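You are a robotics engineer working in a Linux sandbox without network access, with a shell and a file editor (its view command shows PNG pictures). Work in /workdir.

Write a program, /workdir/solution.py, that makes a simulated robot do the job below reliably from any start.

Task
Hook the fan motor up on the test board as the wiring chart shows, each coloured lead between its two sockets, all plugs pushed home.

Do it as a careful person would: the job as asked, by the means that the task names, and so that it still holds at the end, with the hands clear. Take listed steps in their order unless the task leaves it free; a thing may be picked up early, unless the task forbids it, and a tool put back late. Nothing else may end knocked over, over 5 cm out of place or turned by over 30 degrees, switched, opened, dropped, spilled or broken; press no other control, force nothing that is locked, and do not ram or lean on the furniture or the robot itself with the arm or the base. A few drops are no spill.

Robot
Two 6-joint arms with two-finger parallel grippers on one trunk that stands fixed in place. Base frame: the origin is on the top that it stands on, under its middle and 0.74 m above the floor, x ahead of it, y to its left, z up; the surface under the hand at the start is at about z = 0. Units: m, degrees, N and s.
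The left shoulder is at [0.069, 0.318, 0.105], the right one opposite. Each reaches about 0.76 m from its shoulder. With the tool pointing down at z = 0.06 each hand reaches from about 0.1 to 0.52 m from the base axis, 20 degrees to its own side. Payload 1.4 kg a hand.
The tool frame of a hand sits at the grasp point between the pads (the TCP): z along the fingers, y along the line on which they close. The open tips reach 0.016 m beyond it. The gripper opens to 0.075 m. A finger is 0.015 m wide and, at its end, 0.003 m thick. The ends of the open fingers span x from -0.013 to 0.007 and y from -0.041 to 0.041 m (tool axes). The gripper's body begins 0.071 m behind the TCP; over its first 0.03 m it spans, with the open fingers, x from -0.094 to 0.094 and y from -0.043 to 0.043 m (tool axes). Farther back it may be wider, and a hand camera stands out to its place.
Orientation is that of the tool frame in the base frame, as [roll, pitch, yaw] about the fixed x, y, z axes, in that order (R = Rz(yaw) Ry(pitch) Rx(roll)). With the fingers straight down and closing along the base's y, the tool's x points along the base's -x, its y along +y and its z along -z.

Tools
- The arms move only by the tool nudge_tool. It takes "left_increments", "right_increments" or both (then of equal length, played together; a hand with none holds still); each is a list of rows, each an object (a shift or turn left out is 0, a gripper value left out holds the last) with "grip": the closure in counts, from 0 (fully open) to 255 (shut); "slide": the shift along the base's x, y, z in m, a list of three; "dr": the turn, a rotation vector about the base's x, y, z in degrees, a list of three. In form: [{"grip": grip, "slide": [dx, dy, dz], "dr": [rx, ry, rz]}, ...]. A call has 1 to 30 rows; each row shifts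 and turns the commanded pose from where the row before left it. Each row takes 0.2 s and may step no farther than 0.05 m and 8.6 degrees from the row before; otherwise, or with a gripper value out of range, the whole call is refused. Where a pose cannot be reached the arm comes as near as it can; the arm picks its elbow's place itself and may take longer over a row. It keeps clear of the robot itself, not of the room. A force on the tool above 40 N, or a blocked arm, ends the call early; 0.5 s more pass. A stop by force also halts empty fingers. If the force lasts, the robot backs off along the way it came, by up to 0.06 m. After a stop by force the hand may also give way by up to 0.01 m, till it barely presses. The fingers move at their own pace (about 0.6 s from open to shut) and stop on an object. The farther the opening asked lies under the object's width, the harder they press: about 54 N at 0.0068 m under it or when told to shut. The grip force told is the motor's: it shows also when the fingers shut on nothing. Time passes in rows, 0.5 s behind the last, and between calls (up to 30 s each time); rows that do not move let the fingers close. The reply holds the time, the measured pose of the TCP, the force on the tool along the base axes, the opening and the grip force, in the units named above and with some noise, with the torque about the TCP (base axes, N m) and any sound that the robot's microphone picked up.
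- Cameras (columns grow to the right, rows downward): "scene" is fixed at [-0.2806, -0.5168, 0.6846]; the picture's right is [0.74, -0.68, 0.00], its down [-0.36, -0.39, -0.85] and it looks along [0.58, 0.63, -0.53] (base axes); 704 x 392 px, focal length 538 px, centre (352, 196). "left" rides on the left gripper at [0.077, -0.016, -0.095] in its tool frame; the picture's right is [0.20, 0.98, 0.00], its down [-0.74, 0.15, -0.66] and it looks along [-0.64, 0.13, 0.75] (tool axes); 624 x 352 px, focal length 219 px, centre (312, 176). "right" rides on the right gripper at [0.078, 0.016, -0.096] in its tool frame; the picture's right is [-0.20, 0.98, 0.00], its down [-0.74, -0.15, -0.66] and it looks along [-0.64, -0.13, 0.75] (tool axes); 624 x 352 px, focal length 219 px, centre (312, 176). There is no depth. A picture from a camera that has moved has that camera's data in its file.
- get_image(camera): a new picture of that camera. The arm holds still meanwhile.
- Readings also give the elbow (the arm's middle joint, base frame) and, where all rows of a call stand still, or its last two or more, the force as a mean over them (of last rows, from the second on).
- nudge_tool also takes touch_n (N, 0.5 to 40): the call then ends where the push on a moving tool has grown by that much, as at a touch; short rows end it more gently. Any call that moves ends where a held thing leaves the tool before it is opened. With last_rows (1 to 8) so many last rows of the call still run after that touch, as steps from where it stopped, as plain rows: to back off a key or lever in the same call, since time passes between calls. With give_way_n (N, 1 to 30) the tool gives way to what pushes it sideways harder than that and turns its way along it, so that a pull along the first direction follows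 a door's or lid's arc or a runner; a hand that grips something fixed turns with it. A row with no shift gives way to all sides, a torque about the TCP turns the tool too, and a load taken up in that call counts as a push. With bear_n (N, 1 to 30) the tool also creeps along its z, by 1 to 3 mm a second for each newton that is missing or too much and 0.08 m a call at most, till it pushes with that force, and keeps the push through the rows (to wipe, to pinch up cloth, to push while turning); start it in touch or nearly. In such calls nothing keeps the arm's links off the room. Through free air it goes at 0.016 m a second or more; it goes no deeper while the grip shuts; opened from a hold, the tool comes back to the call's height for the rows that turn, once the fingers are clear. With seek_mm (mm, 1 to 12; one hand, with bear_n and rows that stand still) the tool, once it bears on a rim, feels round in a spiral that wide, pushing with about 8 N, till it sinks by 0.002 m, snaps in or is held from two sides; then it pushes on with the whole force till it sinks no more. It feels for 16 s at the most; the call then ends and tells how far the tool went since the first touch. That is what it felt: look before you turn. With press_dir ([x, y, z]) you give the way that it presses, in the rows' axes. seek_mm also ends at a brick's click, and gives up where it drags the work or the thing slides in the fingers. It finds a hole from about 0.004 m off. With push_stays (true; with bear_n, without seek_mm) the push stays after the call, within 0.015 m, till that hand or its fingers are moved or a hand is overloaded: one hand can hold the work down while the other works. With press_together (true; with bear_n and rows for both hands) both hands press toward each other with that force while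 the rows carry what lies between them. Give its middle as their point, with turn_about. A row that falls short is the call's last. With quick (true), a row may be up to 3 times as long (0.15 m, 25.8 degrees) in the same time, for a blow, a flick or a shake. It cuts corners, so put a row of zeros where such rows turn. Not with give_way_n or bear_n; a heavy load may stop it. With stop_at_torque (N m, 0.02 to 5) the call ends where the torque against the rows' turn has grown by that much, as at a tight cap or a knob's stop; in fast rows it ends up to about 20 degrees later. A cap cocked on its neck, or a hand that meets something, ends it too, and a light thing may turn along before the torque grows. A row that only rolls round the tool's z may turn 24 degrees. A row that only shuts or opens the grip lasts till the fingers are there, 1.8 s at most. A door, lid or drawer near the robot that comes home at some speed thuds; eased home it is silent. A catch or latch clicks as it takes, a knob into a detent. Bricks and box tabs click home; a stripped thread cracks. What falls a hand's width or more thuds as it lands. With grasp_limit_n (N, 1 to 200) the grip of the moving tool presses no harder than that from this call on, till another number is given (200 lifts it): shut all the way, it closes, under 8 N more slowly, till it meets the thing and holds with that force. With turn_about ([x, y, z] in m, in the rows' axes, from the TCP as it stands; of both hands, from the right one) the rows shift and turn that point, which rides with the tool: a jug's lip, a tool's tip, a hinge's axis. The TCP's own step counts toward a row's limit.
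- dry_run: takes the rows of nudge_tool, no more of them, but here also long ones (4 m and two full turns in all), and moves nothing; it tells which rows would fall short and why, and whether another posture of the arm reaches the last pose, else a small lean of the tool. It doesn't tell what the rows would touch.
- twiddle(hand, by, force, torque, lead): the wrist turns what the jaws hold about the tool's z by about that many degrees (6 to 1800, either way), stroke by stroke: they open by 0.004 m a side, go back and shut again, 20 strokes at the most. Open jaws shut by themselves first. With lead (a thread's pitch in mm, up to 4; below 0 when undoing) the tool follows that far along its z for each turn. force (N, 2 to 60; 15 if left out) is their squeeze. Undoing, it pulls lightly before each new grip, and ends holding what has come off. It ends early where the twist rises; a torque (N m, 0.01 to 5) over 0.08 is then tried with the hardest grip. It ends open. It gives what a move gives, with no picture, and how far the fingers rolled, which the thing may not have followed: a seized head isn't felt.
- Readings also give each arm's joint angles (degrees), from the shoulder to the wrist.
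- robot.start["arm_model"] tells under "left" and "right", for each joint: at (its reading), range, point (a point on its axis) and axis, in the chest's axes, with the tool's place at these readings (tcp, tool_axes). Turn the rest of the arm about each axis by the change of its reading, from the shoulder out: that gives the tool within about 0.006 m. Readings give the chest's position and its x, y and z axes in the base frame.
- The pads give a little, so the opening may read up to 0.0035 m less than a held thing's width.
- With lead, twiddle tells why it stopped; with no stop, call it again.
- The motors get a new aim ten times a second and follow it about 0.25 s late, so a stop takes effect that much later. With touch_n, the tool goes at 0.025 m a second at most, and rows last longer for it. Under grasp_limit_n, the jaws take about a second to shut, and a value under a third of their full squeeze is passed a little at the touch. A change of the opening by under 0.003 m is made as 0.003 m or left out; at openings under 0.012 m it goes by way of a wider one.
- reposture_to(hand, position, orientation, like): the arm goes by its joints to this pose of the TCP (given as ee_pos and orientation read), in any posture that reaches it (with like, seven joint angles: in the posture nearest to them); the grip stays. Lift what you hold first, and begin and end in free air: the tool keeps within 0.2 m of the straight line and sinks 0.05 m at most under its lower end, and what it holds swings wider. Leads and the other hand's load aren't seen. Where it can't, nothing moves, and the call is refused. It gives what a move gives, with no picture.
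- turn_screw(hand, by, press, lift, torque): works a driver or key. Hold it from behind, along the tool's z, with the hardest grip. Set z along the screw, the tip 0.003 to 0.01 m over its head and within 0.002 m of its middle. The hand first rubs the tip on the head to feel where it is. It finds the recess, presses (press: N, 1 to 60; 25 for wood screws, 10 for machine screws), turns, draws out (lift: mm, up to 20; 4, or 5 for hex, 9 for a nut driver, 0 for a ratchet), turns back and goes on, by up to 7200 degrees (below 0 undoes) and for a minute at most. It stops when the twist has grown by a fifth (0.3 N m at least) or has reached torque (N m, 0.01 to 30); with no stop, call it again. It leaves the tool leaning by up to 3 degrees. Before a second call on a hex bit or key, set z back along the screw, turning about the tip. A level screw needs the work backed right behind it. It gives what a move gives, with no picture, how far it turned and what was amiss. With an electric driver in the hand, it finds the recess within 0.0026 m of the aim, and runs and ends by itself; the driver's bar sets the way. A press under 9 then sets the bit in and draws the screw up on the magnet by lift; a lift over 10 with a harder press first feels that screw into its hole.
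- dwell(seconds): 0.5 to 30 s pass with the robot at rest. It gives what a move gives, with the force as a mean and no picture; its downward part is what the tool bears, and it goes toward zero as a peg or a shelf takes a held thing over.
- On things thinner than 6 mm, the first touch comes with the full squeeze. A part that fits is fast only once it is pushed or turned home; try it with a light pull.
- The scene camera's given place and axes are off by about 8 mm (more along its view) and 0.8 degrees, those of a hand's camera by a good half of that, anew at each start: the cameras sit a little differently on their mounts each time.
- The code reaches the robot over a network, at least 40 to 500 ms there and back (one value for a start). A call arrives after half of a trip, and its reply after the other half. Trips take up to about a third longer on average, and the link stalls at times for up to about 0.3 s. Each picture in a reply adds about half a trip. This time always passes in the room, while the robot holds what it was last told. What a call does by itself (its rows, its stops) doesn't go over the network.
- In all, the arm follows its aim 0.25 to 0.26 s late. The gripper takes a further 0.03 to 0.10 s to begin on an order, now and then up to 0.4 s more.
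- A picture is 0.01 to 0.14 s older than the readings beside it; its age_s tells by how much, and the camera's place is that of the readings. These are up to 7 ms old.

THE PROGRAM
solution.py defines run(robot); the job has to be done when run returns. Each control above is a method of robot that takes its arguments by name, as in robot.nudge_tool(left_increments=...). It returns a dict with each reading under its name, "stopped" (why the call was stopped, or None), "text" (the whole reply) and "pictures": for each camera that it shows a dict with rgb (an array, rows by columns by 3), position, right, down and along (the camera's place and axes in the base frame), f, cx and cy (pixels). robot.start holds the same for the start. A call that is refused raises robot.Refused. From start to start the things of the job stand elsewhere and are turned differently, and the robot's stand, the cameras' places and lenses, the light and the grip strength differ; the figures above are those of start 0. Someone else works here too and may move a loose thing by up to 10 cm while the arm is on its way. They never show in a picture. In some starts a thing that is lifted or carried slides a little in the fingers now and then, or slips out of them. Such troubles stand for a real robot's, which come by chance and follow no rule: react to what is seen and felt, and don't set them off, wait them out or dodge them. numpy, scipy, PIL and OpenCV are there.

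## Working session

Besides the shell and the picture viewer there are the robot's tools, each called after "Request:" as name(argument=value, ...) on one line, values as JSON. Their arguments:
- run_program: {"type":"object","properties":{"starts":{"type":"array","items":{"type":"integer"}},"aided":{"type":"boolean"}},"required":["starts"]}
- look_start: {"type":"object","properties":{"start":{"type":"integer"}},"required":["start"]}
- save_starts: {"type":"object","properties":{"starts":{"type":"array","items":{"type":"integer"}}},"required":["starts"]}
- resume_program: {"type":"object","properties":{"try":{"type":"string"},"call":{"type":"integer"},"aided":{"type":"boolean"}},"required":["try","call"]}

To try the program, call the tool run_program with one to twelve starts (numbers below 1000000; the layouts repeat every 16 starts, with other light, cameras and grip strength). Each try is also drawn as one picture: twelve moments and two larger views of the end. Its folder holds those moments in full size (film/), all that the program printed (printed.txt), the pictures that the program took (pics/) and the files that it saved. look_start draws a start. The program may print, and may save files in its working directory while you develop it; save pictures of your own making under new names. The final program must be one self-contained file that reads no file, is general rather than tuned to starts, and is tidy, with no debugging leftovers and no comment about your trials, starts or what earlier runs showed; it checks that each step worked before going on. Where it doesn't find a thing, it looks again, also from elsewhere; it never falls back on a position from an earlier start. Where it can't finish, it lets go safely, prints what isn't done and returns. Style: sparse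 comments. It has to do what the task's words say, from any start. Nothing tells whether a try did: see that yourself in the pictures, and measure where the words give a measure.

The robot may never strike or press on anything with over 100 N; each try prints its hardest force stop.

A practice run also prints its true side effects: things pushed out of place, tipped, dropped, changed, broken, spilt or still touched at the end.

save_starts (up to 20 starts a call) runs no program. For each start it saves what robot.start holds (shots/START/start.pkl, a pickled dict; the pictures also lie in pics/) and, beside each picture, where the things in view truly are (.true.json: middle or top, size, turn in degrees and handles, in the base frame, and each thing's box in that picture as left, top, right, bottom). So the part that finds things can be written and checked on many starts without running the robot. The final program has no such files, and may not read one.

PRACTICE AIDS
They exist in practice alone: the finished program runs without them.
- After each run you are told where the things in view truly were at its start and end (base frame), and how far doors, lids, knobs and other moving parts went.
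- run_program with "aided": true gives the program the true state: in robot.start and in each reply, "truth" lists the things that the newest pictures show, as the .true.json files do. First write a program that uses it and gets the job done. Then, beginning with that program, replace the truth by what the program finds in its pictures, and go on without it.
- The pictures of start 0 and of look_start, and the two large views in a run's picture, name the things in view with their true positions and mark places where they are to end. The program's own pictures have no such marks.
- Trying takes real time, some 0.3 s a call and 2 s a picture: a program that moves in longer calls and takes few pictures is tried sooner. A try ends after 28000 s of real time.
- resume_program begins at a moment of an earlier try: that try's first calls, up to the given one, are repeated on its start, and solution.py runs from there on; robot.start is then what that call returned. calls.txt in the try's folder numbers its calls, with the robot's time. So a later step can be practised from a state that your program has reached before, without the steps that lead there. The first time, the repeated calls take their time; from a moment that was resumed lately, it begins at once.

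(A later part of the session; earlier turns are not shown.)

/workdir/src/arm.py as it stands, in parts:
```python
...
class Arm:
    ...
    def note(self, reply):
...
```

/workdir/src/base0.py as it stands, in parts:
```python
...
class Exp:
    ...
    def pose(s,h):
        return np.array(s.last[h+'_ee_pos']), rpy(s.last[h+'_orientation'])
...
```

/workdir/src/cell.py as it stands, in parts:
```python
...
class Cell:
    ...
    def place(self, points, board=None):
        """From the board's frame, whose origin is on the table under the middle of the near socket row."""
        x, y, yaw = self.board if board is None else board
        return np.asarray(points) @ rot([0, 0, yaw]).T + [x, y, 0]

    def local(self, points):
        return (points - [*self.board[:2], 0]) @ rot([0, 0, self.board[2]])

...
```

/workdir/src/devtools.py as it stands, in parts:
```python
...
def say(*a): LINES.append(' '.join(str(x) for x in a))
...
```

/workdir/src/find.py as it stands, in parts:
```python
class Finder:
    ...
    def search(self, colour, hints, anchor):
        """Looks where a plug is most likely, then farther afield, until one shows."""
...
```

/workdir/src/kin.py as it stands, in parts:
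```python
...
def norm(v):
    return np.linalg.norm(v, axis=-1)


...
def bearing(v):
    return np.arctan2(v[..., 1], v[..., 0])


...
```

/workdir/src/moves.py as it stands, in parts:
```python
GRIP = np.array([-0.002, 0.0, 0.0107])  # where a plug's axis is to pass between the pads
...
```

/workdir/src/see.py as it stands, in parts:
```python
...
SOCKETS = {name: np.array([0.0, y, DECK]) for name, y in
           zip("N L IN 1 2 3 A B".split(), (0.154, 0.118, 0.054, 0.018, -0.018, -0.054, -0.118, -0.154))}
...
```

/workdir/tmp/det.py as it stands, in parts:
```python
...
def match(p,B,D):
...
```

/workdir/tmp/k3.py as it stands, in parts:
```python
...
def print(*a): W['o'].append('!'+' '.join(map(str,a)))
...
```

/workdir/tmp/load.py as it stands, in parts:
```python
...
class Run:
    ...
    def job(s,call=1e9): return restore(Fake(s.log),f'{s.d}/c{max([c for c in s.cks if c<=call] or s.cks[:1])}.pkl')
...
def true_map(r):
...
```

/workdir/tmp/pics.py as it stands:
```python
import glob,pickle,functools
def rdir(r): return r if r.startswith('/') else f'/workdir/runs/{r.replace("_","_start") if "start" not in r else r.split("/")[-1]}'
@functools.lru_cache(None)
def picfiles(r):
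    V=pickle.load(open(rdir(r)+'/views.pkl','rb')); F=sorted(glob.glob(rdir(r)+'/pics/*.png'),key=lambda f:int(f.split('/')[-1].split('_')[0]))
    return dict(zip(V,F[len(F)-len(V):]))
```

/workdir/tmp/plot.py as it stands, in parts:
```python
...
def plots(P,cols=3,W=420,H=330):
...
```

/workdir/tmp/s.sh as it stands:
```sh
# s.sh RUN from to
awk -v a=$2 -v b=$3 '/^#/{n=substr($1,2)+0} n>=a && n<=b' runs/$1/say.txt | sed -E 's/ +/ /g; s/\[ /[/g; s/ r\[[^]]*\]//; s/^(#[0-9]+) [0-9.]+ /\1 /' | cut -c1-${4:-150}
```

View /workdir/runs/027_start115/film.png

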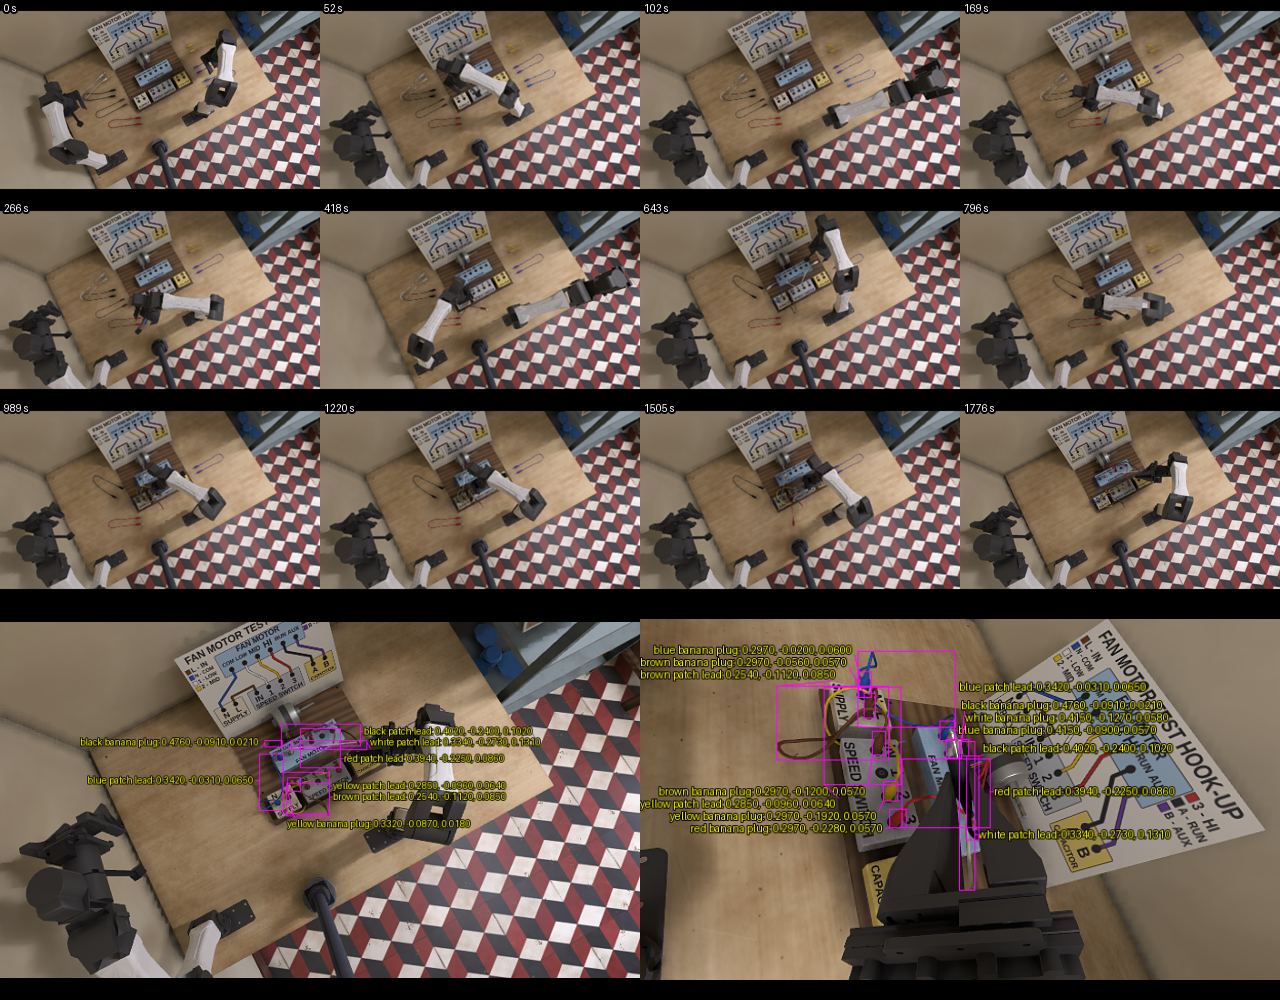

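```bash
cd /workdir
cat > tmp/d17.py <<'EOF'
exec(open('/workdir/tmp/load.py').read()); exec(open('/workdir/tmp/plot.py').read())
import re,collections
D=[]
for d in sorted(glob.glob('/workdir/runs/027*')+glob.glob('/workdir/runs/025*')):
    r=Run(d); tm=true_map(r); say={int(l.split()[0][1:]):l for l in open(r.d+'/say.txt') if l.startswith('#')}; cell=r.job().cell
    tip=lambda k:float(re.search(r'tip\[(.*?)\]',say[k])[1].split()[2])
    for i,e in enumerate(r.E):
        if e['kind']!='seated': continue
        k=e['call']; s=cell.place(SOCKETS[e['name']]); k0=[x for x in r.E[:i] if x['kind']=='entered'][-1]['call']
        z=lambda k:next((round(t['centre'][2]*1e3) for t in r.log[k][2].get('truth',[]) if t['name']==e['colour']+' banana plug' and norm(tm(t['centre'])-s)<.03),None)
        if z(k) and z(k+1) and z(k0) and 'tip' in say[k+1]: D.append((tip(k),tip(k+1),z(k),z(k+1),z(k+2),e['snap'],r.log[k][2][e['side']+'_ft_force'][2],r.log[k+1][2][e['side']+'_ft_force'][2],norm((s-cell.arms[e['side']=='right'].chain.base)[:2]),k-k0,d[-3:],k,tip(k0),z(k0)))
P=collections.defaultdict(list)
for t,t1,z,z1,z2,sn,F,F1,rad,n,run,k,t0,z0 in D:
    c='g' if z<=57 and (z2 or 57)<=57 or z<=57 and not sn else 'r' if sn else 'b'
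    if z<62: P['radius vs depth loaded'].append((rad,t,c)); P['force vs depth'].append((F,t,c)); P['calls vs depth'].append((n+np.random.rand()*.5,t,c))
    if c=='r': print(run,k,t,t1,z,z1,z2,n)
plots(P)
EOF
python3 tmp/d17.py
```

```text
103 376 -21.4 -19.8 59 59 59 5
105 444 -17.7 -15.4 58 59 59 4
106 319 -27.1 -26.4 59 59 59 6
106 476 -30.0 -29.4 60 59 60 6
108 246 -25.2 -24.8 58 58 58 6
t99 396 -24.2 -22.4 58 58 58 7
115 111 -19.3 -17.9 58 58 59 5
119 623 -17.7 -16.7 58 58 59 4
121 387 -18.7 -17.9 58 58 58 4
```

View /workdir/tmp/a.png

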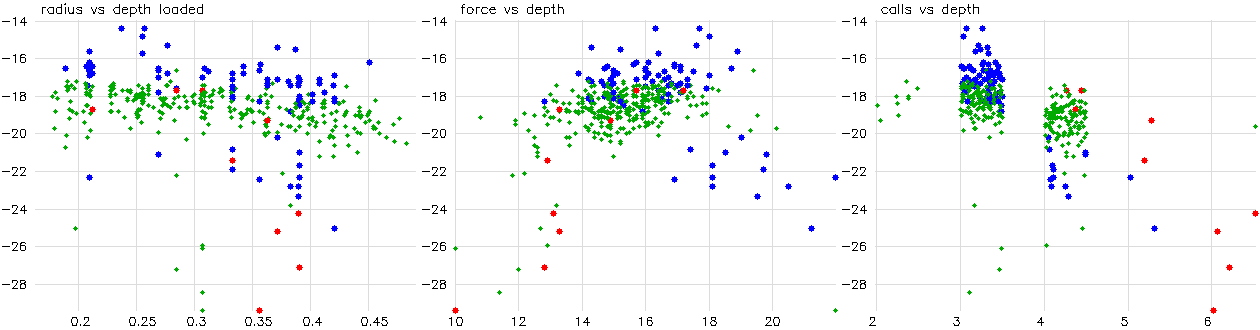

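```bash
cd /workdir
cat > tmp/d18.py <<'EOF'
import sys,glob,pickle,numpy as np,collections
T=collections.defaultdict(list); A=collections.defaultdict(list); N=collections.defaultdict(list)
for d in sorted(glob.glob(f'/workdir/runs/{sys.argv[1]}*')):
    for e in pickle.load(open(d+'/events.pkl','rb')):
        if e['kind']=='connect' or e.get('text')=='FREE': k=0
        if e.get('text','')[:1]=='h': h,m=map(int,e['text'][1:].split('/'))
        if e['kind']=='seated':
            N[k].append(e['snap'])
            if k==0:
                T[e['name']].append((e['snap'],d[-3:],h)); A[len(e['name'])>1 and e['name']!='IN',int(abs((h-m+180)%360-180)//30*30)].append(e['snap'])
            k+=1
print('; '.join(f"{n} {len(v)}: "+' '.join(f'{r}h{h}' for s,r,h in v if not s) for n,v in sorted(T.items())))
print({k:f'{len(v)-sum(v)}/{len(v)}' for k,v in sorted(A.items())}); print({k:f'{len(v)-sum(v)}/{len(v)}' for k,v in sorted(N.items())})
EOF
python3 tmp/d18.py 027
```

```text
1 19: 122h-120 123h-120 129h-82; 2 31: 117h-90 117h-90 117h-75 120h90 121h-75 123h90; 3 22: 119h98 119h105; A 22: ; AUX 12: 119h68 120h150 129h-90; B 12: 116h-60; COM 11: 115h82 117h-75 121h-60; HI 9: 126h105; IN 13: ; L 14: ; LOW 11: 123h-98; MID 10: 122h-68 126h98; N 16: 115h120 120h-75 122h-68 123h-60; RUN 9: 118h-75
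{(False, 0): '1/12', (False, 30): '1/28', (False, 60): '11/99', (False, 90): '0/1', (False, 120): '0/2', (False, 150): '3/7', (True, 30): '1/1', (True, 60): '5/21', (True, 90): '2/15', (True, 120): '2/14', (True, 150): '1/11'}
{0: '27/211', 1: '12/26', 2: '5/11', 3: '2/4'}
```

```bash
cd /workdir && cat > tmp/d19.py <<'EOF'
# put_down: released pose versus where the plug was found next
exec(open('/workdir/tmp/load.py').read())
import re
I=lambda v:','.join('%.0f'%(x*100) for x in v); good=[]
for d in sorted(glob.glob(f'/workdir/runs/{sys.argv[1]}*')):
    r=Run(d); L=open(r.d+'/say.txt').read().split('\n'); idx={int(l.split()[0][1:]):i for i,l in enumerate(L) if l.startswith('#')}; out=[]
    for i,e in enumerate(r.E):
        if e['kind']!='put_down': continue
        k=next((k for k in range(e['call']+1,e['call']+8) if k in idx and 'let_go n0' in L[idx[k]]),None)
        if k is None: continue
        cell=r.job(k).cell; arm=cell.arms[L[idx[k]].split()[2]=='r']; arm.note(r.log[k][2]); p,R=arm.pose(); g=cell.local(p+R@GRIP); pre=r.E[i-1]
        m=next((m for l in L[idx[k]:idx[k]+25] if (m:=re.match(r" +plan \[(.*?)\] yaw (\S+).*cost (\S+) phi (\S+) .* to (\S+)",l))),None)
        phi=np.degrees(pre['angle']) if pre['kind']=='fetched' else 15; yaw=np.degrees(bearing(R[:,0]*np.sign(phi)))
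        if m: dp=norm(np.array(m[1].split(),float)[:2]/1e3-g[:2]); dy=(float(m[2])-yaw+180)%360-180
        if m and dp<.025 and abs(dy)<20: good.append(round(phi))
        else: out.append(f"{k} phi{phi:.0f} {I(g)} "+(f"moved{dp*100:.0f} turned{dy:.0f}" if m else 'lost'))
    if out: print(d[-3:],'; '.join(out))
print('good',good)
EOF
python3 tmp/d19.py 027; python3 tmp/d19.py 025;  sh tmp/s.sh 027_start119 375 379 130
```

```text
114 52 phi15 -3,-27,3 moved3 turned-13; 244 phi15 -12,-4,3 lost; 396 phi-87 8,-28,2 moved1 turned38; 416 phi15 -13,13,3 moved4 turned163; 470 phi-81 8,-28,1 moved3 turned42; 676 phi15 2,26,3 moved1 turned-41
116 105 phi15 -11,-3,3 moved9 turned-159; 221 phi15 -16,3,1 moved12 turned30; 221 phi15 -16,3,1 moved12 turned30; 246 phi15 -15,-6,4 lost; 291 phi15 -10,-6,3 moved2 turned-25; 331 phi15 -14,-8,3 lost; 518 phi-63 -11,-10,1 moved35 turned-171; 547 phi15 -13,-8,2 moved2 turned139; 728 phi15 -10,-9,3 moved2 turned66; 839 phi15 1,-25,3 moved23 turned-79
117 400 phi15 -11,18,3 moved51 turned151; 647 phi15 -12,-8,3 moved12 turned-124
118 237 phi15 -13,-5,3 moved1 turned-52; 254 phi-45 -15,-1,1 moved0 turned-24; 292 phi15 -11,-8,3 moved23 turned37; 381 phi-63 -12,2,1 moved20 turned-102; 479 phi-63 -12,-2,1 moved32 turned126
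119 84 phi15 -18,15,3 moved2 turned109; 191 phi15 -17,-1,3 moved36 turned62; 379 phi15 -10,-19,2 moved8 turned97; 551 phi15 -13,-6,2 moved5 turned139; 648 phi15 -10,-5,3 moved40 turned23
120 82 phi15 -11,-10,3 moved1 turned-134; 131 phi15 2,-27,3 moved7 turned-63; 151 phi15 -0,-28,3 lost; 194 phi15 12,-31,3 moved0 turned107; 279 phi15 -17,-11,3 moved8 turned177; 300 phi15 -12,10,3 moved7 turned-174; 319 phi15 -18,4,3 lost; 630 phi-63 -13,11,1 moved30 turned175; 778 phi15 10,29,3 moved5 turned90
121 53 phi15 -1,-27,3 moved9 turned-129; 416 phi15 1,-25,1 lost; 416 phi15 1,-25,1 lost; 416 phi15 1,-25,1 lost
122 93 phi15 1,-29,3 moved8 turned94; 448 phi93 -11,17,1 moved1 turned-24; 546 phi69 -19,6,1 moved24 turned113
123 189 phi15 8,-29,3 moved2 turned-100; 209 phi15 -12,-11,3 moved6 turned-28; 231 phi15 -12,-12,2 lost; 281 phi15 -13,-12,3 lost; 340 phi15 8,-25,18 moved46 turned151; 632 phi-75 -12,15,1 moved1 turned-46; 769 phi63 -18,6,1 moved26 turned90
126 167 phi15 -17,4,2 moved4 turned-155; 572 phi15 -12,-12,3 moved2 turned24; 612 phi-63 -10,-0,2 moved27 turned-153; 625 phi81 -13,0,1 moved1 turned35; 720 phi-63 -14,-6,1 moved33 turned140
129 82 phi15 -14,-4,3 moved7 turned-120; 186 phi15 -14,-2,3 moved2 turned-125; 812 phi-63 -11,-11,1 moved14 turned103
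good [-63, -63, 99, 15, 63, 15, -63, 93, -93, -63, -93, -63, -87, 63, 99, -87, 63]
100 54 phi-63 -12,-6,1 moved33 turned-158; 74 phi15 -10,-12,3 moved36 turned180; 259 phi15 -12,-14,3 moved3 turned-15; 277 phi15 -10,-5,3 moved3 turned-37
102 441 phi-63 -14,6,1 moved0 turned-35
103 280 phi15 -11,-4,3 moved3 turned49; 440 phi15 -11,-7,3 moved28 turned150; 506 phi63 -11,20,1 moved1 turned-26; 614 phi15 -9,22,3 moved1 turned-56
104 328 phi-63 -10,7,1 moved27 turned158
105 339 phi15 -10,18,3 moved0 turned-40; 420 phi15 -11,18,3 moved2 turned-39
106 231 phi15 -14,8,3 moved4 turned103; 249 phi15 -12,19,1 lost; 344 phi15 -13,16,3 moved7 turned38; 528 phi-63 -11,8,1 moved0 turned-21
108 137 phi-63 -12,-5,1 moved6 turned0; 601 phi15 -10,-6,3 moved3 turned52; 658 phi15 -4,-26,3 moved1 turned60; 729 phi15 -11,-7,2 lost
110 156 phi15 -11,-11,3 moved1 turned49; 302 phi-63 -11,-8,1 moved0 turned-25
113 131 phi63 -11,-27,1 moved27 turned-139; 306 phi15 -10,3,3 moved0 turned-30; 386 phi15 -10,24,3 moved4 turned37
t99 162 phi15 -11,-11,3 moved1 turned-35; 510 phi99 -13,10,1 moved28 turned-133; 649 phi-93 -16,4,1 moved0 turned-38
good [15, 63, 63, 15, 15, 63, 15, -75, 15, -63, -99]
#375 r connect/pivot n2 p[15 -183 85] e[1.6 -0.7 3.2] F[3.9 2.3 1.3] op 0.0119 
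SETBACK pivot the plug did not come upright in the fingers
PRINT the plug did not come upright in the fingers
#377 r put_down/carry/travel n28 p[-99 -182 34] e[-0. 1.9 -1.4] F[-0.1 0.7 3.9] op 0.0119 
#378 r put_down/let_go n1 p[-100 -184 32] e[-0.9 -1.2 -2.2] F[-1.3 -1.2 1.2] op 0.0119 
#379 r put_down/let_go n0 p[-100 -184 32] e[-1. -0.9 -2.1] F[0.2 0.1 0.9] op 0.0257 
```

```bash
cd /workdir && cat > tmp/d20.py <<'EOF'
exec(open('/workdir/tmp/load.py').read())
X=[]
for d in sorted(sum((glob.glob(f'/workdir/runs/{a}*') for a in sys.argv[1:]),[])):
    r=Run(d); tm=true_map(r); say={int(l.split()[0][1:]):l for l in open(r.d+'/say.txt') if l.startswith('#')}; cell=r.job().cell
    for k,l in say.items():
        if 'lay_out' not in l or 'look' in l: continue
        e=[x for x in r.E if x['call']<=k][-1]; arm=cell.arms[l.split()[2]=='r']; arm.note(r.log[k][2]); p,R=arm.pose()
        f=[x for x in r.E if x['call']<=k and (x['kind']=='fetched' or x.get('text')=='FREE')][-1]
        T=[t for t in r.log[k][2].get('truth',[]) if t['name']==e['colour']+' banana plug' and norm(tm(t['centre'])-p)>.2 and t['centre'][2]>.045]
        if T and p[2]>.33: X.append([*(tm(T[0]['centre'])-p),*R.T.ravel(),np.sign(f.get('angle',0)),T[0]['tilt']])
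X=np.array(X)
for s in(1,-1,0):
    Y=X[X[:,12]==s]; R=Y[:,3:12].reshape(-1,3,3).swapaxes(1,2)
    c=np.linalg.lstsq(R[:,:2].reshape(-1,3),Y[:,:2].ravel(),rcond=None)[0]; res=norm(Y[:,:2]-(R@c)[:,:2])
    A=np.c_[R[:,2,[0,2]],np.ones(len(Y))]; cz=np.linalg.lstsq(A,Y[:,2],rcond=None)[0]
    print(s,len(Y),c.round(3),np.percentile(res,[50,90]).round(3),'z',cz.round(3),np.std(Y[:,2]-A@cz).round(3),np.percentile(Y[:,2],[5,50,95]).round(3),'Rzx',np.percentile(R[:,2,0],[5,50,95]).round(2),'tilt',np.percentile(Y[:,13],[50,90]))
EOF
python3 tmp/d20.py 025 027; sed -n '/def lay_out/,/def plug_in\|def connect/p' old/src_v5/job.py | cut -c1-170 | head -40; python3 tmp/q14.py 025 | head -1; python3 tmp/q14.py 027 | head -1
```

```text
1 90 [-0.056  0.01   0.009] [0.045 0.072] z [-0.044 -0.016 -0.322] 0.012 [-0.315 -0.3   -0.277] Rzx [-0.54 -0.42 -0.09] tilt [ 9.  18.1]
-1 5 [ 0.01  -0.021 -0.045] [0.019 0.031] z [ 0.008  0.006 -0.312] 0.015 [-0.33  -0.324 -0.294] Rzx [-0.46 -0.26  0.14] tilt [ 6. 16.]
0 52 [-0.023 -0.01   0.013] [0.047 0.087] z [-0.056 -0.024 -0.32 ] 0.019 [-0.318 -0.292 -0.248] Rzx [-0.63 -0.43 -0.13] tilt [22.  44.9]
    def lay_out(self, colour, arm, name):
        """Lifts the whole lead, and lays its loose end on open table within reach of the socket."""
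        cell, names = self.cell, [other for other in WIRING[colour] if other != name]
        turn, distance = (a.ravel() for a in np.meshgrid(np.radians(np.arange(0, 360, 12)), np.arange(0.17, 0.3, 0.02)))
        spots = cell.place(SOCKETS[name]) * [1, 1, 0] + distance[:, None] * level(turn) + RADIUS * UP
        cost = cell.shaken(8 * distance + 1.5 * self.crowding(spots) + 4 * np.exp(-cell.off_plate(spots) / 0.04))
        usable = (cell.off_plate(spots) > 0.05) & (spots[:, 0] > 0.09) & (cell.local(spots)[:, 0] < 0.12)
        above = np.mean([arm.pose()[0], *self.hints[colour][:1]], 0) * [1, 1, 0] + HANG * UP
        raised, held = aloft(cell, arm, above, arm.want)[1], arm.held
        arm.held, options, tried = None, [], []
        for k in sorted(np.flatnonzero(usable), key=lambda k: cost[k]):
            if len(options) < 10 and all(norm(spots[k] - spots[j]) > 0.03 for j in tried):
                tried.append(k)
                effort, over = aloft(cell, arm, spots[k] + 0.03 * level(turn[k]) + HANG * UP, raised)
                if effort < np.inf:
                    mates = [Plug(spots[k] + HOLD * axis, axis) for axis in level(turn[k] + np.array([-0.45, 0.45]))]
                    options.append((cost[k] + 0.6 * effort + np.mean([self.prospect(mate, names) for mate in mates]), k, over))
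        arm.held = held
        if not options:
            return
        cell.travel(arm, raised, height=0.22)
        for _, k, over in sorted(options, key=lambda option: option[0])[:3]:
            low = aloft(cell, arm, spots[k] - 0.02 * level(turn[k]) + 0.25 * UP, over)[1]
            try:
                path = np.array([raised, *cell.way_to(arm, over, arm.opening), *cell.way_to(arm, low, arm.opening, start=over)])
            except Setback:
                continue
            arm.run(np.stack([(path[:-1] + path[1:]) / 2, path[1:]], 1).reshape(-1, 6))
            self.hints[colour] = [spots[k]]
            return

    def plug_in(self, colour, arm, name):
107 ok 68 miss [ 50.  75. 104. 176.] aimed [170. 170. 250.] got [ 14. 160. 240.]
135 ok 70 miss [ 57.  81. 115. 201.] aimed [170. 190. 229.] got [ 13. 166. 244.]
```

```bash
cd /workdir && wc -l src/*.py && cat mk.sh && cat exp/j2.py && cat src/kin.py src/arm.py
```

```text
  179 src/arm.py
   45 src/base0.py
  271 src/cell.py
  101 src/devtools.py
   53 src/expbase.py
   53 src/find.py
  262 src/job.py
  109 src/kin.py
  352 src/moves.py
  171 src/plugs.py
  146 src/see.py
 1742 total
cd /workdir; cat src/kin.py src/see.py src/arm.py src/cell.py src/plugs.py src/find.py src/moves.py src/job.py src/devtools.py $1 > solution.py; python3 -m py_compile solution.py
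def run(robot):
    def body(job):
        job.prepare()
        for colour in job.order():
            job.wire(colour,8)
        with attempt(): job.review()
        for arm in job.cell.arms: job.cell.park(arm)
    session(robot,body)
import math
import re
from contextlib import contextmanager

import numpy as np
import cv2
from scipy.spatial.transform import Rotation

UP = np.array([0.0, 0.0, 1.0])


def norm(v):
    return np.linalg.norm(v, axis=-1)


def unit(v):
    return v / (norm(v)[..., None] + 1e-12)


def vector(*parts):
    return np.stack(np.broadcast_arrays(*parts), -1).astype(float)


def level(angle):
    return vector(np.cos(angle), np.sin(angle), 0)


def bearing(v):
    return np.arctan2(v[..., 1], v[..., 0])


def wrap(a):
    return (a + math.pi) % (2 * math.pi) - math.pi


def rot(vec):
    return Rotation.from_rotvec(vec).as_matrix()


def rotvec(R):
    return Rotation.from_matrix(R).as_rotvec()


def tool_axes(heading, lean, tilt=0.0):
    """Tool frame whose camera looks toward `heading`; a lean lowers the camera, a tilt lowers one finger."""
    return Rotation.from_euler("ZXY", vector(heading, tilt, -lean)).as_matrix() * [-1, 1, -1]


class Chain:
    """Kinematics of one arm, from the robot's own arm model. Poses and joint vectors may come in stacks."""

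    def __init__(self, model, chest):
        self.used = [i for i, axis in enumerate(model["axis"]) if np.linalg.norm(axis) > 0.5]
        self.axis = unit(np.array(model["axis"])[self.used])
        self.point = np.array([model["point"][i] for i in self.used]) + chest
        self.at = np.radians([model["at"][i] for i in self.used])
        self.lo, self.hi = np.radians([model["range"][i] for i in self.used]).T
        self.tcp = np.array(model["tcp"]) + chest
        self.axes = Rotation.from_matrix(np.array(model["tool_axes"]).T).as_matrix()
        self.base = self.point[0] * [1, 1, 0]
        z = self.axes[:, 2]
        along = np.linalg.lstsq(np.c_[z, -self.axis[4]], self.point[4] - self.point[5], rcond=None)[0][0]
        wrist = self.point[5] + along * z
        self.wrist = (wrist - self.tcp) @ self.axes
        self.shoulder = norm((self.point[1] - self.base)[:2]), self.point[1][2]
        self.links = norm(np.diff([*self.point[1:4], wrist], axis=0))
        self.zero = self._angles(self.tcp, self.axes)
        self.sign = np.sign(wrap(self._angles(*self.forward(self.at + 0.01 * np.eye(6))) - self.zero).diagonal())

    def frames(self, q):
        """Tool pose, and a point on each joint's axis with that axis."""
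        angle = (q - self.at)[..., None, None]
        cross = np.cross(np.eye(3), self.axis[:, None])
        steps = np.eye(3) + np.sin(angle) * cross + (1 - np.cos(angle)) * (cross @ cross)
        R, p = np.eye(3), np.broadcast_to(self.point[0], (*steps.shape[:-3], 3))
        points, axes = [], []
        for i, link in enumerate(np.diff(self.point, axis=0, append=[self.tcp])):
            R = R @ steps[..., i, :, :]
            points.append(p)
            axes.append(R @ self.axis[i])
            p = p + R @ link
        return p, R @ self.axes, np.stack(points, -2), np.stack(axes, -2)

    def forward(self, q):
        return self.frames(q)[:2]

    def _angles(self, p, R):
        w = p + R @ self.wrist - self.base
        turn, z = bearing(w), R[..., 2]
        pitch = np.arctan2((z * level(turn)).sum(-1), -z[..., 2])
        swing = np.arcsin(np.clip((z * level(turn + math.pi / 2)).sum(-1), -1, 1))
        a, b, c = self.links
        r = norm(w[..., :2]) - c * np.sin(pitch) - self.shoulder[0]
        h = w[..., 2] + c * np.cos(pitch) - self.shoulder[1]
        d = np.hypot(r, h)
        d = np.where((d > abs(a - b) + 1e-3) & (d < a + b - 1e-4), d, np.nan)
        upper = np.arctan2(h, r) + np.arccos((a * a + d * d - b * b) / (2 * a * d))
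        elbow = np.arccos((a * a + b * b - d * d) / (2 * a * b))
        hinge = np.cos(pitch)[..., None] * level(turn) + np.sin(pitch)[..., None] * UP
        roll = np.arctan2((R[..., 1] * hinge).sum(-1), -(R[..., 0] * hinge).sum(-1))
        return vector(turn, upper, elbow, pitch - upper - elbow, swing, roll)

    def inverse(self, p, R):
        middle = (self.lo + self.hi) / 2
        return middle + wrap(self.at + self.sign * (self._angles(p, R) - self.zero) - middle)

    def slack(self, q):
        """Distance to the nearest joint limit, in radians; negative where out of reach."""
        return np.nan_to_num(np.minimum(q - self.lo, self.hi - q).min(-1), nan=-1.0)


# Calibration terms of an arm: joint offsets, camera shift and turn on its mount, sag, play, shift and tilt of its base.
ERROR_SIGMA = np.array([0.015] * 3 + [0.045] * 3 + [0.006] * 3 + [0.008] * 3 + [0.001, 0.002, 0.006, 0.006]
                       + [0.003] * 3 + [0.005] * 3 + [0.012] * 2)
JOINT_LAG = np.radians([0.19, 0.55, 0.55, 0.38, 0.29, 0.3])
JOINT_STIFFNESS = np.array([80, 80, 80, 11, 11, 11])
JOINT_STEP = np.radians([5, 5, 5, 7, 7, 8])
OPEN = 0.075


class Setback(Exception):
    """A step did not work; the job may try again."""


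class Stranded(Setback):
    """A loose plug lies where it cannot be seen or taken."""


@contextmanager
def attempt():
    try:
        yield
    except Setback as setback:
        print(setback)


def persist(step, *args):
    """Does a step, and once or twice more if it does not work."""
    for _ in range(2):
        with attempt():
            return step(*args)
    return step(*args)


class Arm:
    """One arm: turns readings into true poses, and true targets into rows for the robot."""

    def __init__(self, robot, side):
        self.robot, self.side = robot, side
        self.chain = Chain(robot.start["arm_model"][side], np.array(robot.start["chest position"]))
        self.error, self.sightings, self.tip_pixels = np.zeros(len(ERROR_SIGMA)), [], None
        self.play, self.way, self.trim, self.adrift = 0.0, np.zeros(6), np.zeros(6), 0
        self.held, self.tether, self.snapped, self.popped = None, None, False, False
        self.outlet = 1  # the held plug's lead leaves the fingers away from the camera; -1: toward it
        self.note(robot.start)
        self.aim, self.want, self.home = self.read, self.q, self.q
        self.lens = View(robot.start["pictures"][side])
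        p, R = self.read
        self.mount = (self.lens.position - p) @ R, R.T @ self.lens.axes

    def note(self, reply):
        self.read = (np.array(reply[self.side + "_ee_pos"]),
                     Rotation.from_euler("xyz", reply[self.side + "_orientation"], degrees=True).as_matrix())
        self.q = self.chain.inverse(*self.read)
        if np.isnan(self.q).any():
            self.q = np.radians(reply[self.side + "_joint angles"])[self.chain.used]
        self.opening = reply[self.side + "_opening"]
        self.force = np.array(reply[self.side + "_ft_force"])

    def loads(self, q):
        """Rough torques of gravity on the middle joints, their signs at the wrist, and the side of the play."""
        p, R, points, axes = self.chain.frames(q)
        lever = 10 * ((p + R @ [-0.04, 0, -0.1])[..., None, :] - points[..., 1:5, :])
        lever[..., :2, :] += 4 * (points[..., 3:4, :] - points[..., 1:3, :])
        lever[..., 0, :] += 8 * (points[..., 2, :] - points[..., 1, :])
        torque = (np.cross(UP, lever) * axes[..., 1:5, :]).sum(-1)
        return np.concatenate([torque, np.tanh(torque[..., 2:] / 0.1), np.full_like(torque[..., :1], self.play)], -1)

    @staticmethod
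    def offsets(error, loads):
        return error[:6] + (error[12:19] * loads) @ np.eye(6)[[1, 2, 3, 4, 3, 4, 0]]

    def frames(self, q, loads=None, error=None):
        """True pose of the tool and places of the joints at these joint readings."""
        error = self.error if error is None else error
        p, R, points, _ = self.chain.frames(q + self.offsets(error, self.loads(q) if loads is None else loads))
        tilt, base = rot([*error[22:], 0]), self.chain.base + error[19:22]
        return (p - self.chain.base) @ tilt.T + base, tilt @ R, (points - self.chain.base) @ tilt.T + base

    def pose(self, q=None, loads=None, error=None):
        return self.frames(self.q if q is None else q, loads, error)[:2]

    def joints(self, p, R):
        tilt, base = rot([*self.error[22:], 0]), self.chain.base + self.error[19:22]
        q = self.chain.inverse((p - base) @ tilt + self.chain.base, tilt.T @ R)
        return q - self.offsets(self.error, self.loads(q - self.error[:6]))

    def camera(self, p, R, error=None):
        error = self.error if error is None else error
        return p + R @ (self.mount[0] + error[6:9]), R @ rot(error[9:12]) @ self.mount[1]

    def look(self):
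        """A new picture, placed by the calibration."""
        view = View(self.robot.get_image(camera=self.side)["pictures"][self.side])
        R = view.axes @ self.mount[1].T
        q = self.chain.inverse(view.position - R @ self.mount[0], R)
        self.q = self.q if np.isnan(q).any() else q
        view.q, view.loads, view.tool, view.opening = self.q, self.loads(self.q), self.pose(), self.opening
        view.position, view.axes = self.camera(*view.tool)
        return view

    def play_rows(self, rows, options):
        """Makes one call, keeps track of the commanded pose, and returns what cut the call short."""
        try:
            reply = self.robot.nudge_tool(**{self.side + "_increments": rows}, **options)
        except self.robot.Refused as refusal:
            return f"refused, {refusal}"
        self.note(reply)
        heard = " ".join(line for line in reply["text"].splitlines() if line.startswith("heard"))
        self.snapped |= "snap" in heard
        self.popped |= "pop" in heard
        steps = np.array([row["slide"] + row["dr"] for row in rows])
        short = re.search(r"out of reach.*?row (\d+).*?short by ([\d.]+) m", reply["text"])
        if short:
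            steps = steps[:int(short[1])]
            steps[-1] *= max(1 - float(short[2]) / (norm(steps[-1, :3]) + 1e-6), 0)
        for step in steps:
            self.aim = self.aim[0] + step[:3], rot(np.radians(step[3:])) @ self.aim[1]
        self.aim = self.read if reply["stopped"] else self.aim
        return reply["stopped"] or ("out of reach" if "out of reach" in reply["text"] else None)

    def run(self, path, grip=None, hold=0, free=True, lead=True, **options):
        """Plays joint vectors, a row each, ahead of the joints' friction; in free air it also learns their offsets."""
        if not np.isfinite(path).all():
            raise Setback(f"the {self.side} arm cannot get there")
        rows, last = [], self.aim
        for q in path:
            step = q - self.want
            self.way = np.clip(self.way + step / 0.002, -1, 1) if lead else self.way
            self.play = float(np.clip(self.play + step[0] / 0.006, -1, 1))
            command = np.clip(q + self.trim + self.way * JOINT_LAG, self.chain.lo + 0.004, self.chain.hi - 0.004)
            p, R = self.chain.forward(command)
            shift, turn = p - last[0], rotvec(R @ last[1].T)
            n = math.ceil(max(norm(shift) / 0.049, norm(turn) / 0.148, 1e-3))
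            rows += [{"slide": (shift / n).tolist(), "dr": np.degrees(turn / n).tolist()} for _ in range(n)]
            last, self.want = (p, R), q
        rows += [{"slide": [0.0] * 3, "dr": [0.0] * 3} for _ in range(hold)]
        if grip is not None:
            rows = [dict(row, grip=int(np.clip(round(255 * (1 - grip / OPEN)), 0, 255))) for row in rows]
        for i in range(0, len(rows), 30):
            trouble = self.play_rows(rows[i:i + 30], options)
            if trouble:
                self.want, self.way, self.adrift = self.q, np.zeros(6), 4
                raise Setback(f"the {self.side} arm stopped: {trouble}")
        if free and len(path) and self.adrift:  # a stop leaves the commanded pose only roughly known
            self.aim, self.adrift = self.chain.forward(command + 0.8 * (self.q - self.want)), self.adrift - 1
        elif free and len(path):
            self.trim = np.clip(self.trim + 0.6 * np.clip(self.want - self.q, -0.012, 0.012), -0.04, 0.04)

    def line(self, p, R, step=0.025, start=None):
        """Joint vectors along the straight way to this pose."""
        p0, R0 = self.pose(self.want if start is None else start)
        turn = rotvec(R @ R0.T)
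        n = math.ceil(max(norm(p - p0) / step, norm(turn) / 0.13, 1e-3))
        t = np.arange(1, n + 1)[:, None] / n
        path = self.joints(p0 + t * (p - p0), rot(t * turn) @ R0)
        if self.chain.slack(path).min() < 0.005:
            raise Setback(f"the {self.side} arm cannot go straight there")
        return list(path)

    @staticmethod
    def run_up(path):
        """Backs every joint off first, so that friction acts the same way all along the path."""
        return [path[0], path[0] - np.where(path[-1] - path[0] < -0.002, -0.012, 0.012), *path]

    def press(self, q, point, force):
        """The joint aims that make the soft arm, at q, push with this force at a point of the tool's frame."""
        p, R, points, axes = self.chain.frames(q)
        return q + (np.cross((p + R @ point)[..., None, :] - points, force) * axes).sum(-1) / JOINT_STIFFNESS

    def where(self, point):
        p, R = self.pose()
        return p + R @ point


def sweep(q0, q1):
    n = math.ceil(max((abs(q1 - q0) / JOINT_STEP).max(), 1e-3))
    return [q0 + (q1 - q0) * k / n for k in range(1, n + 1)]
```

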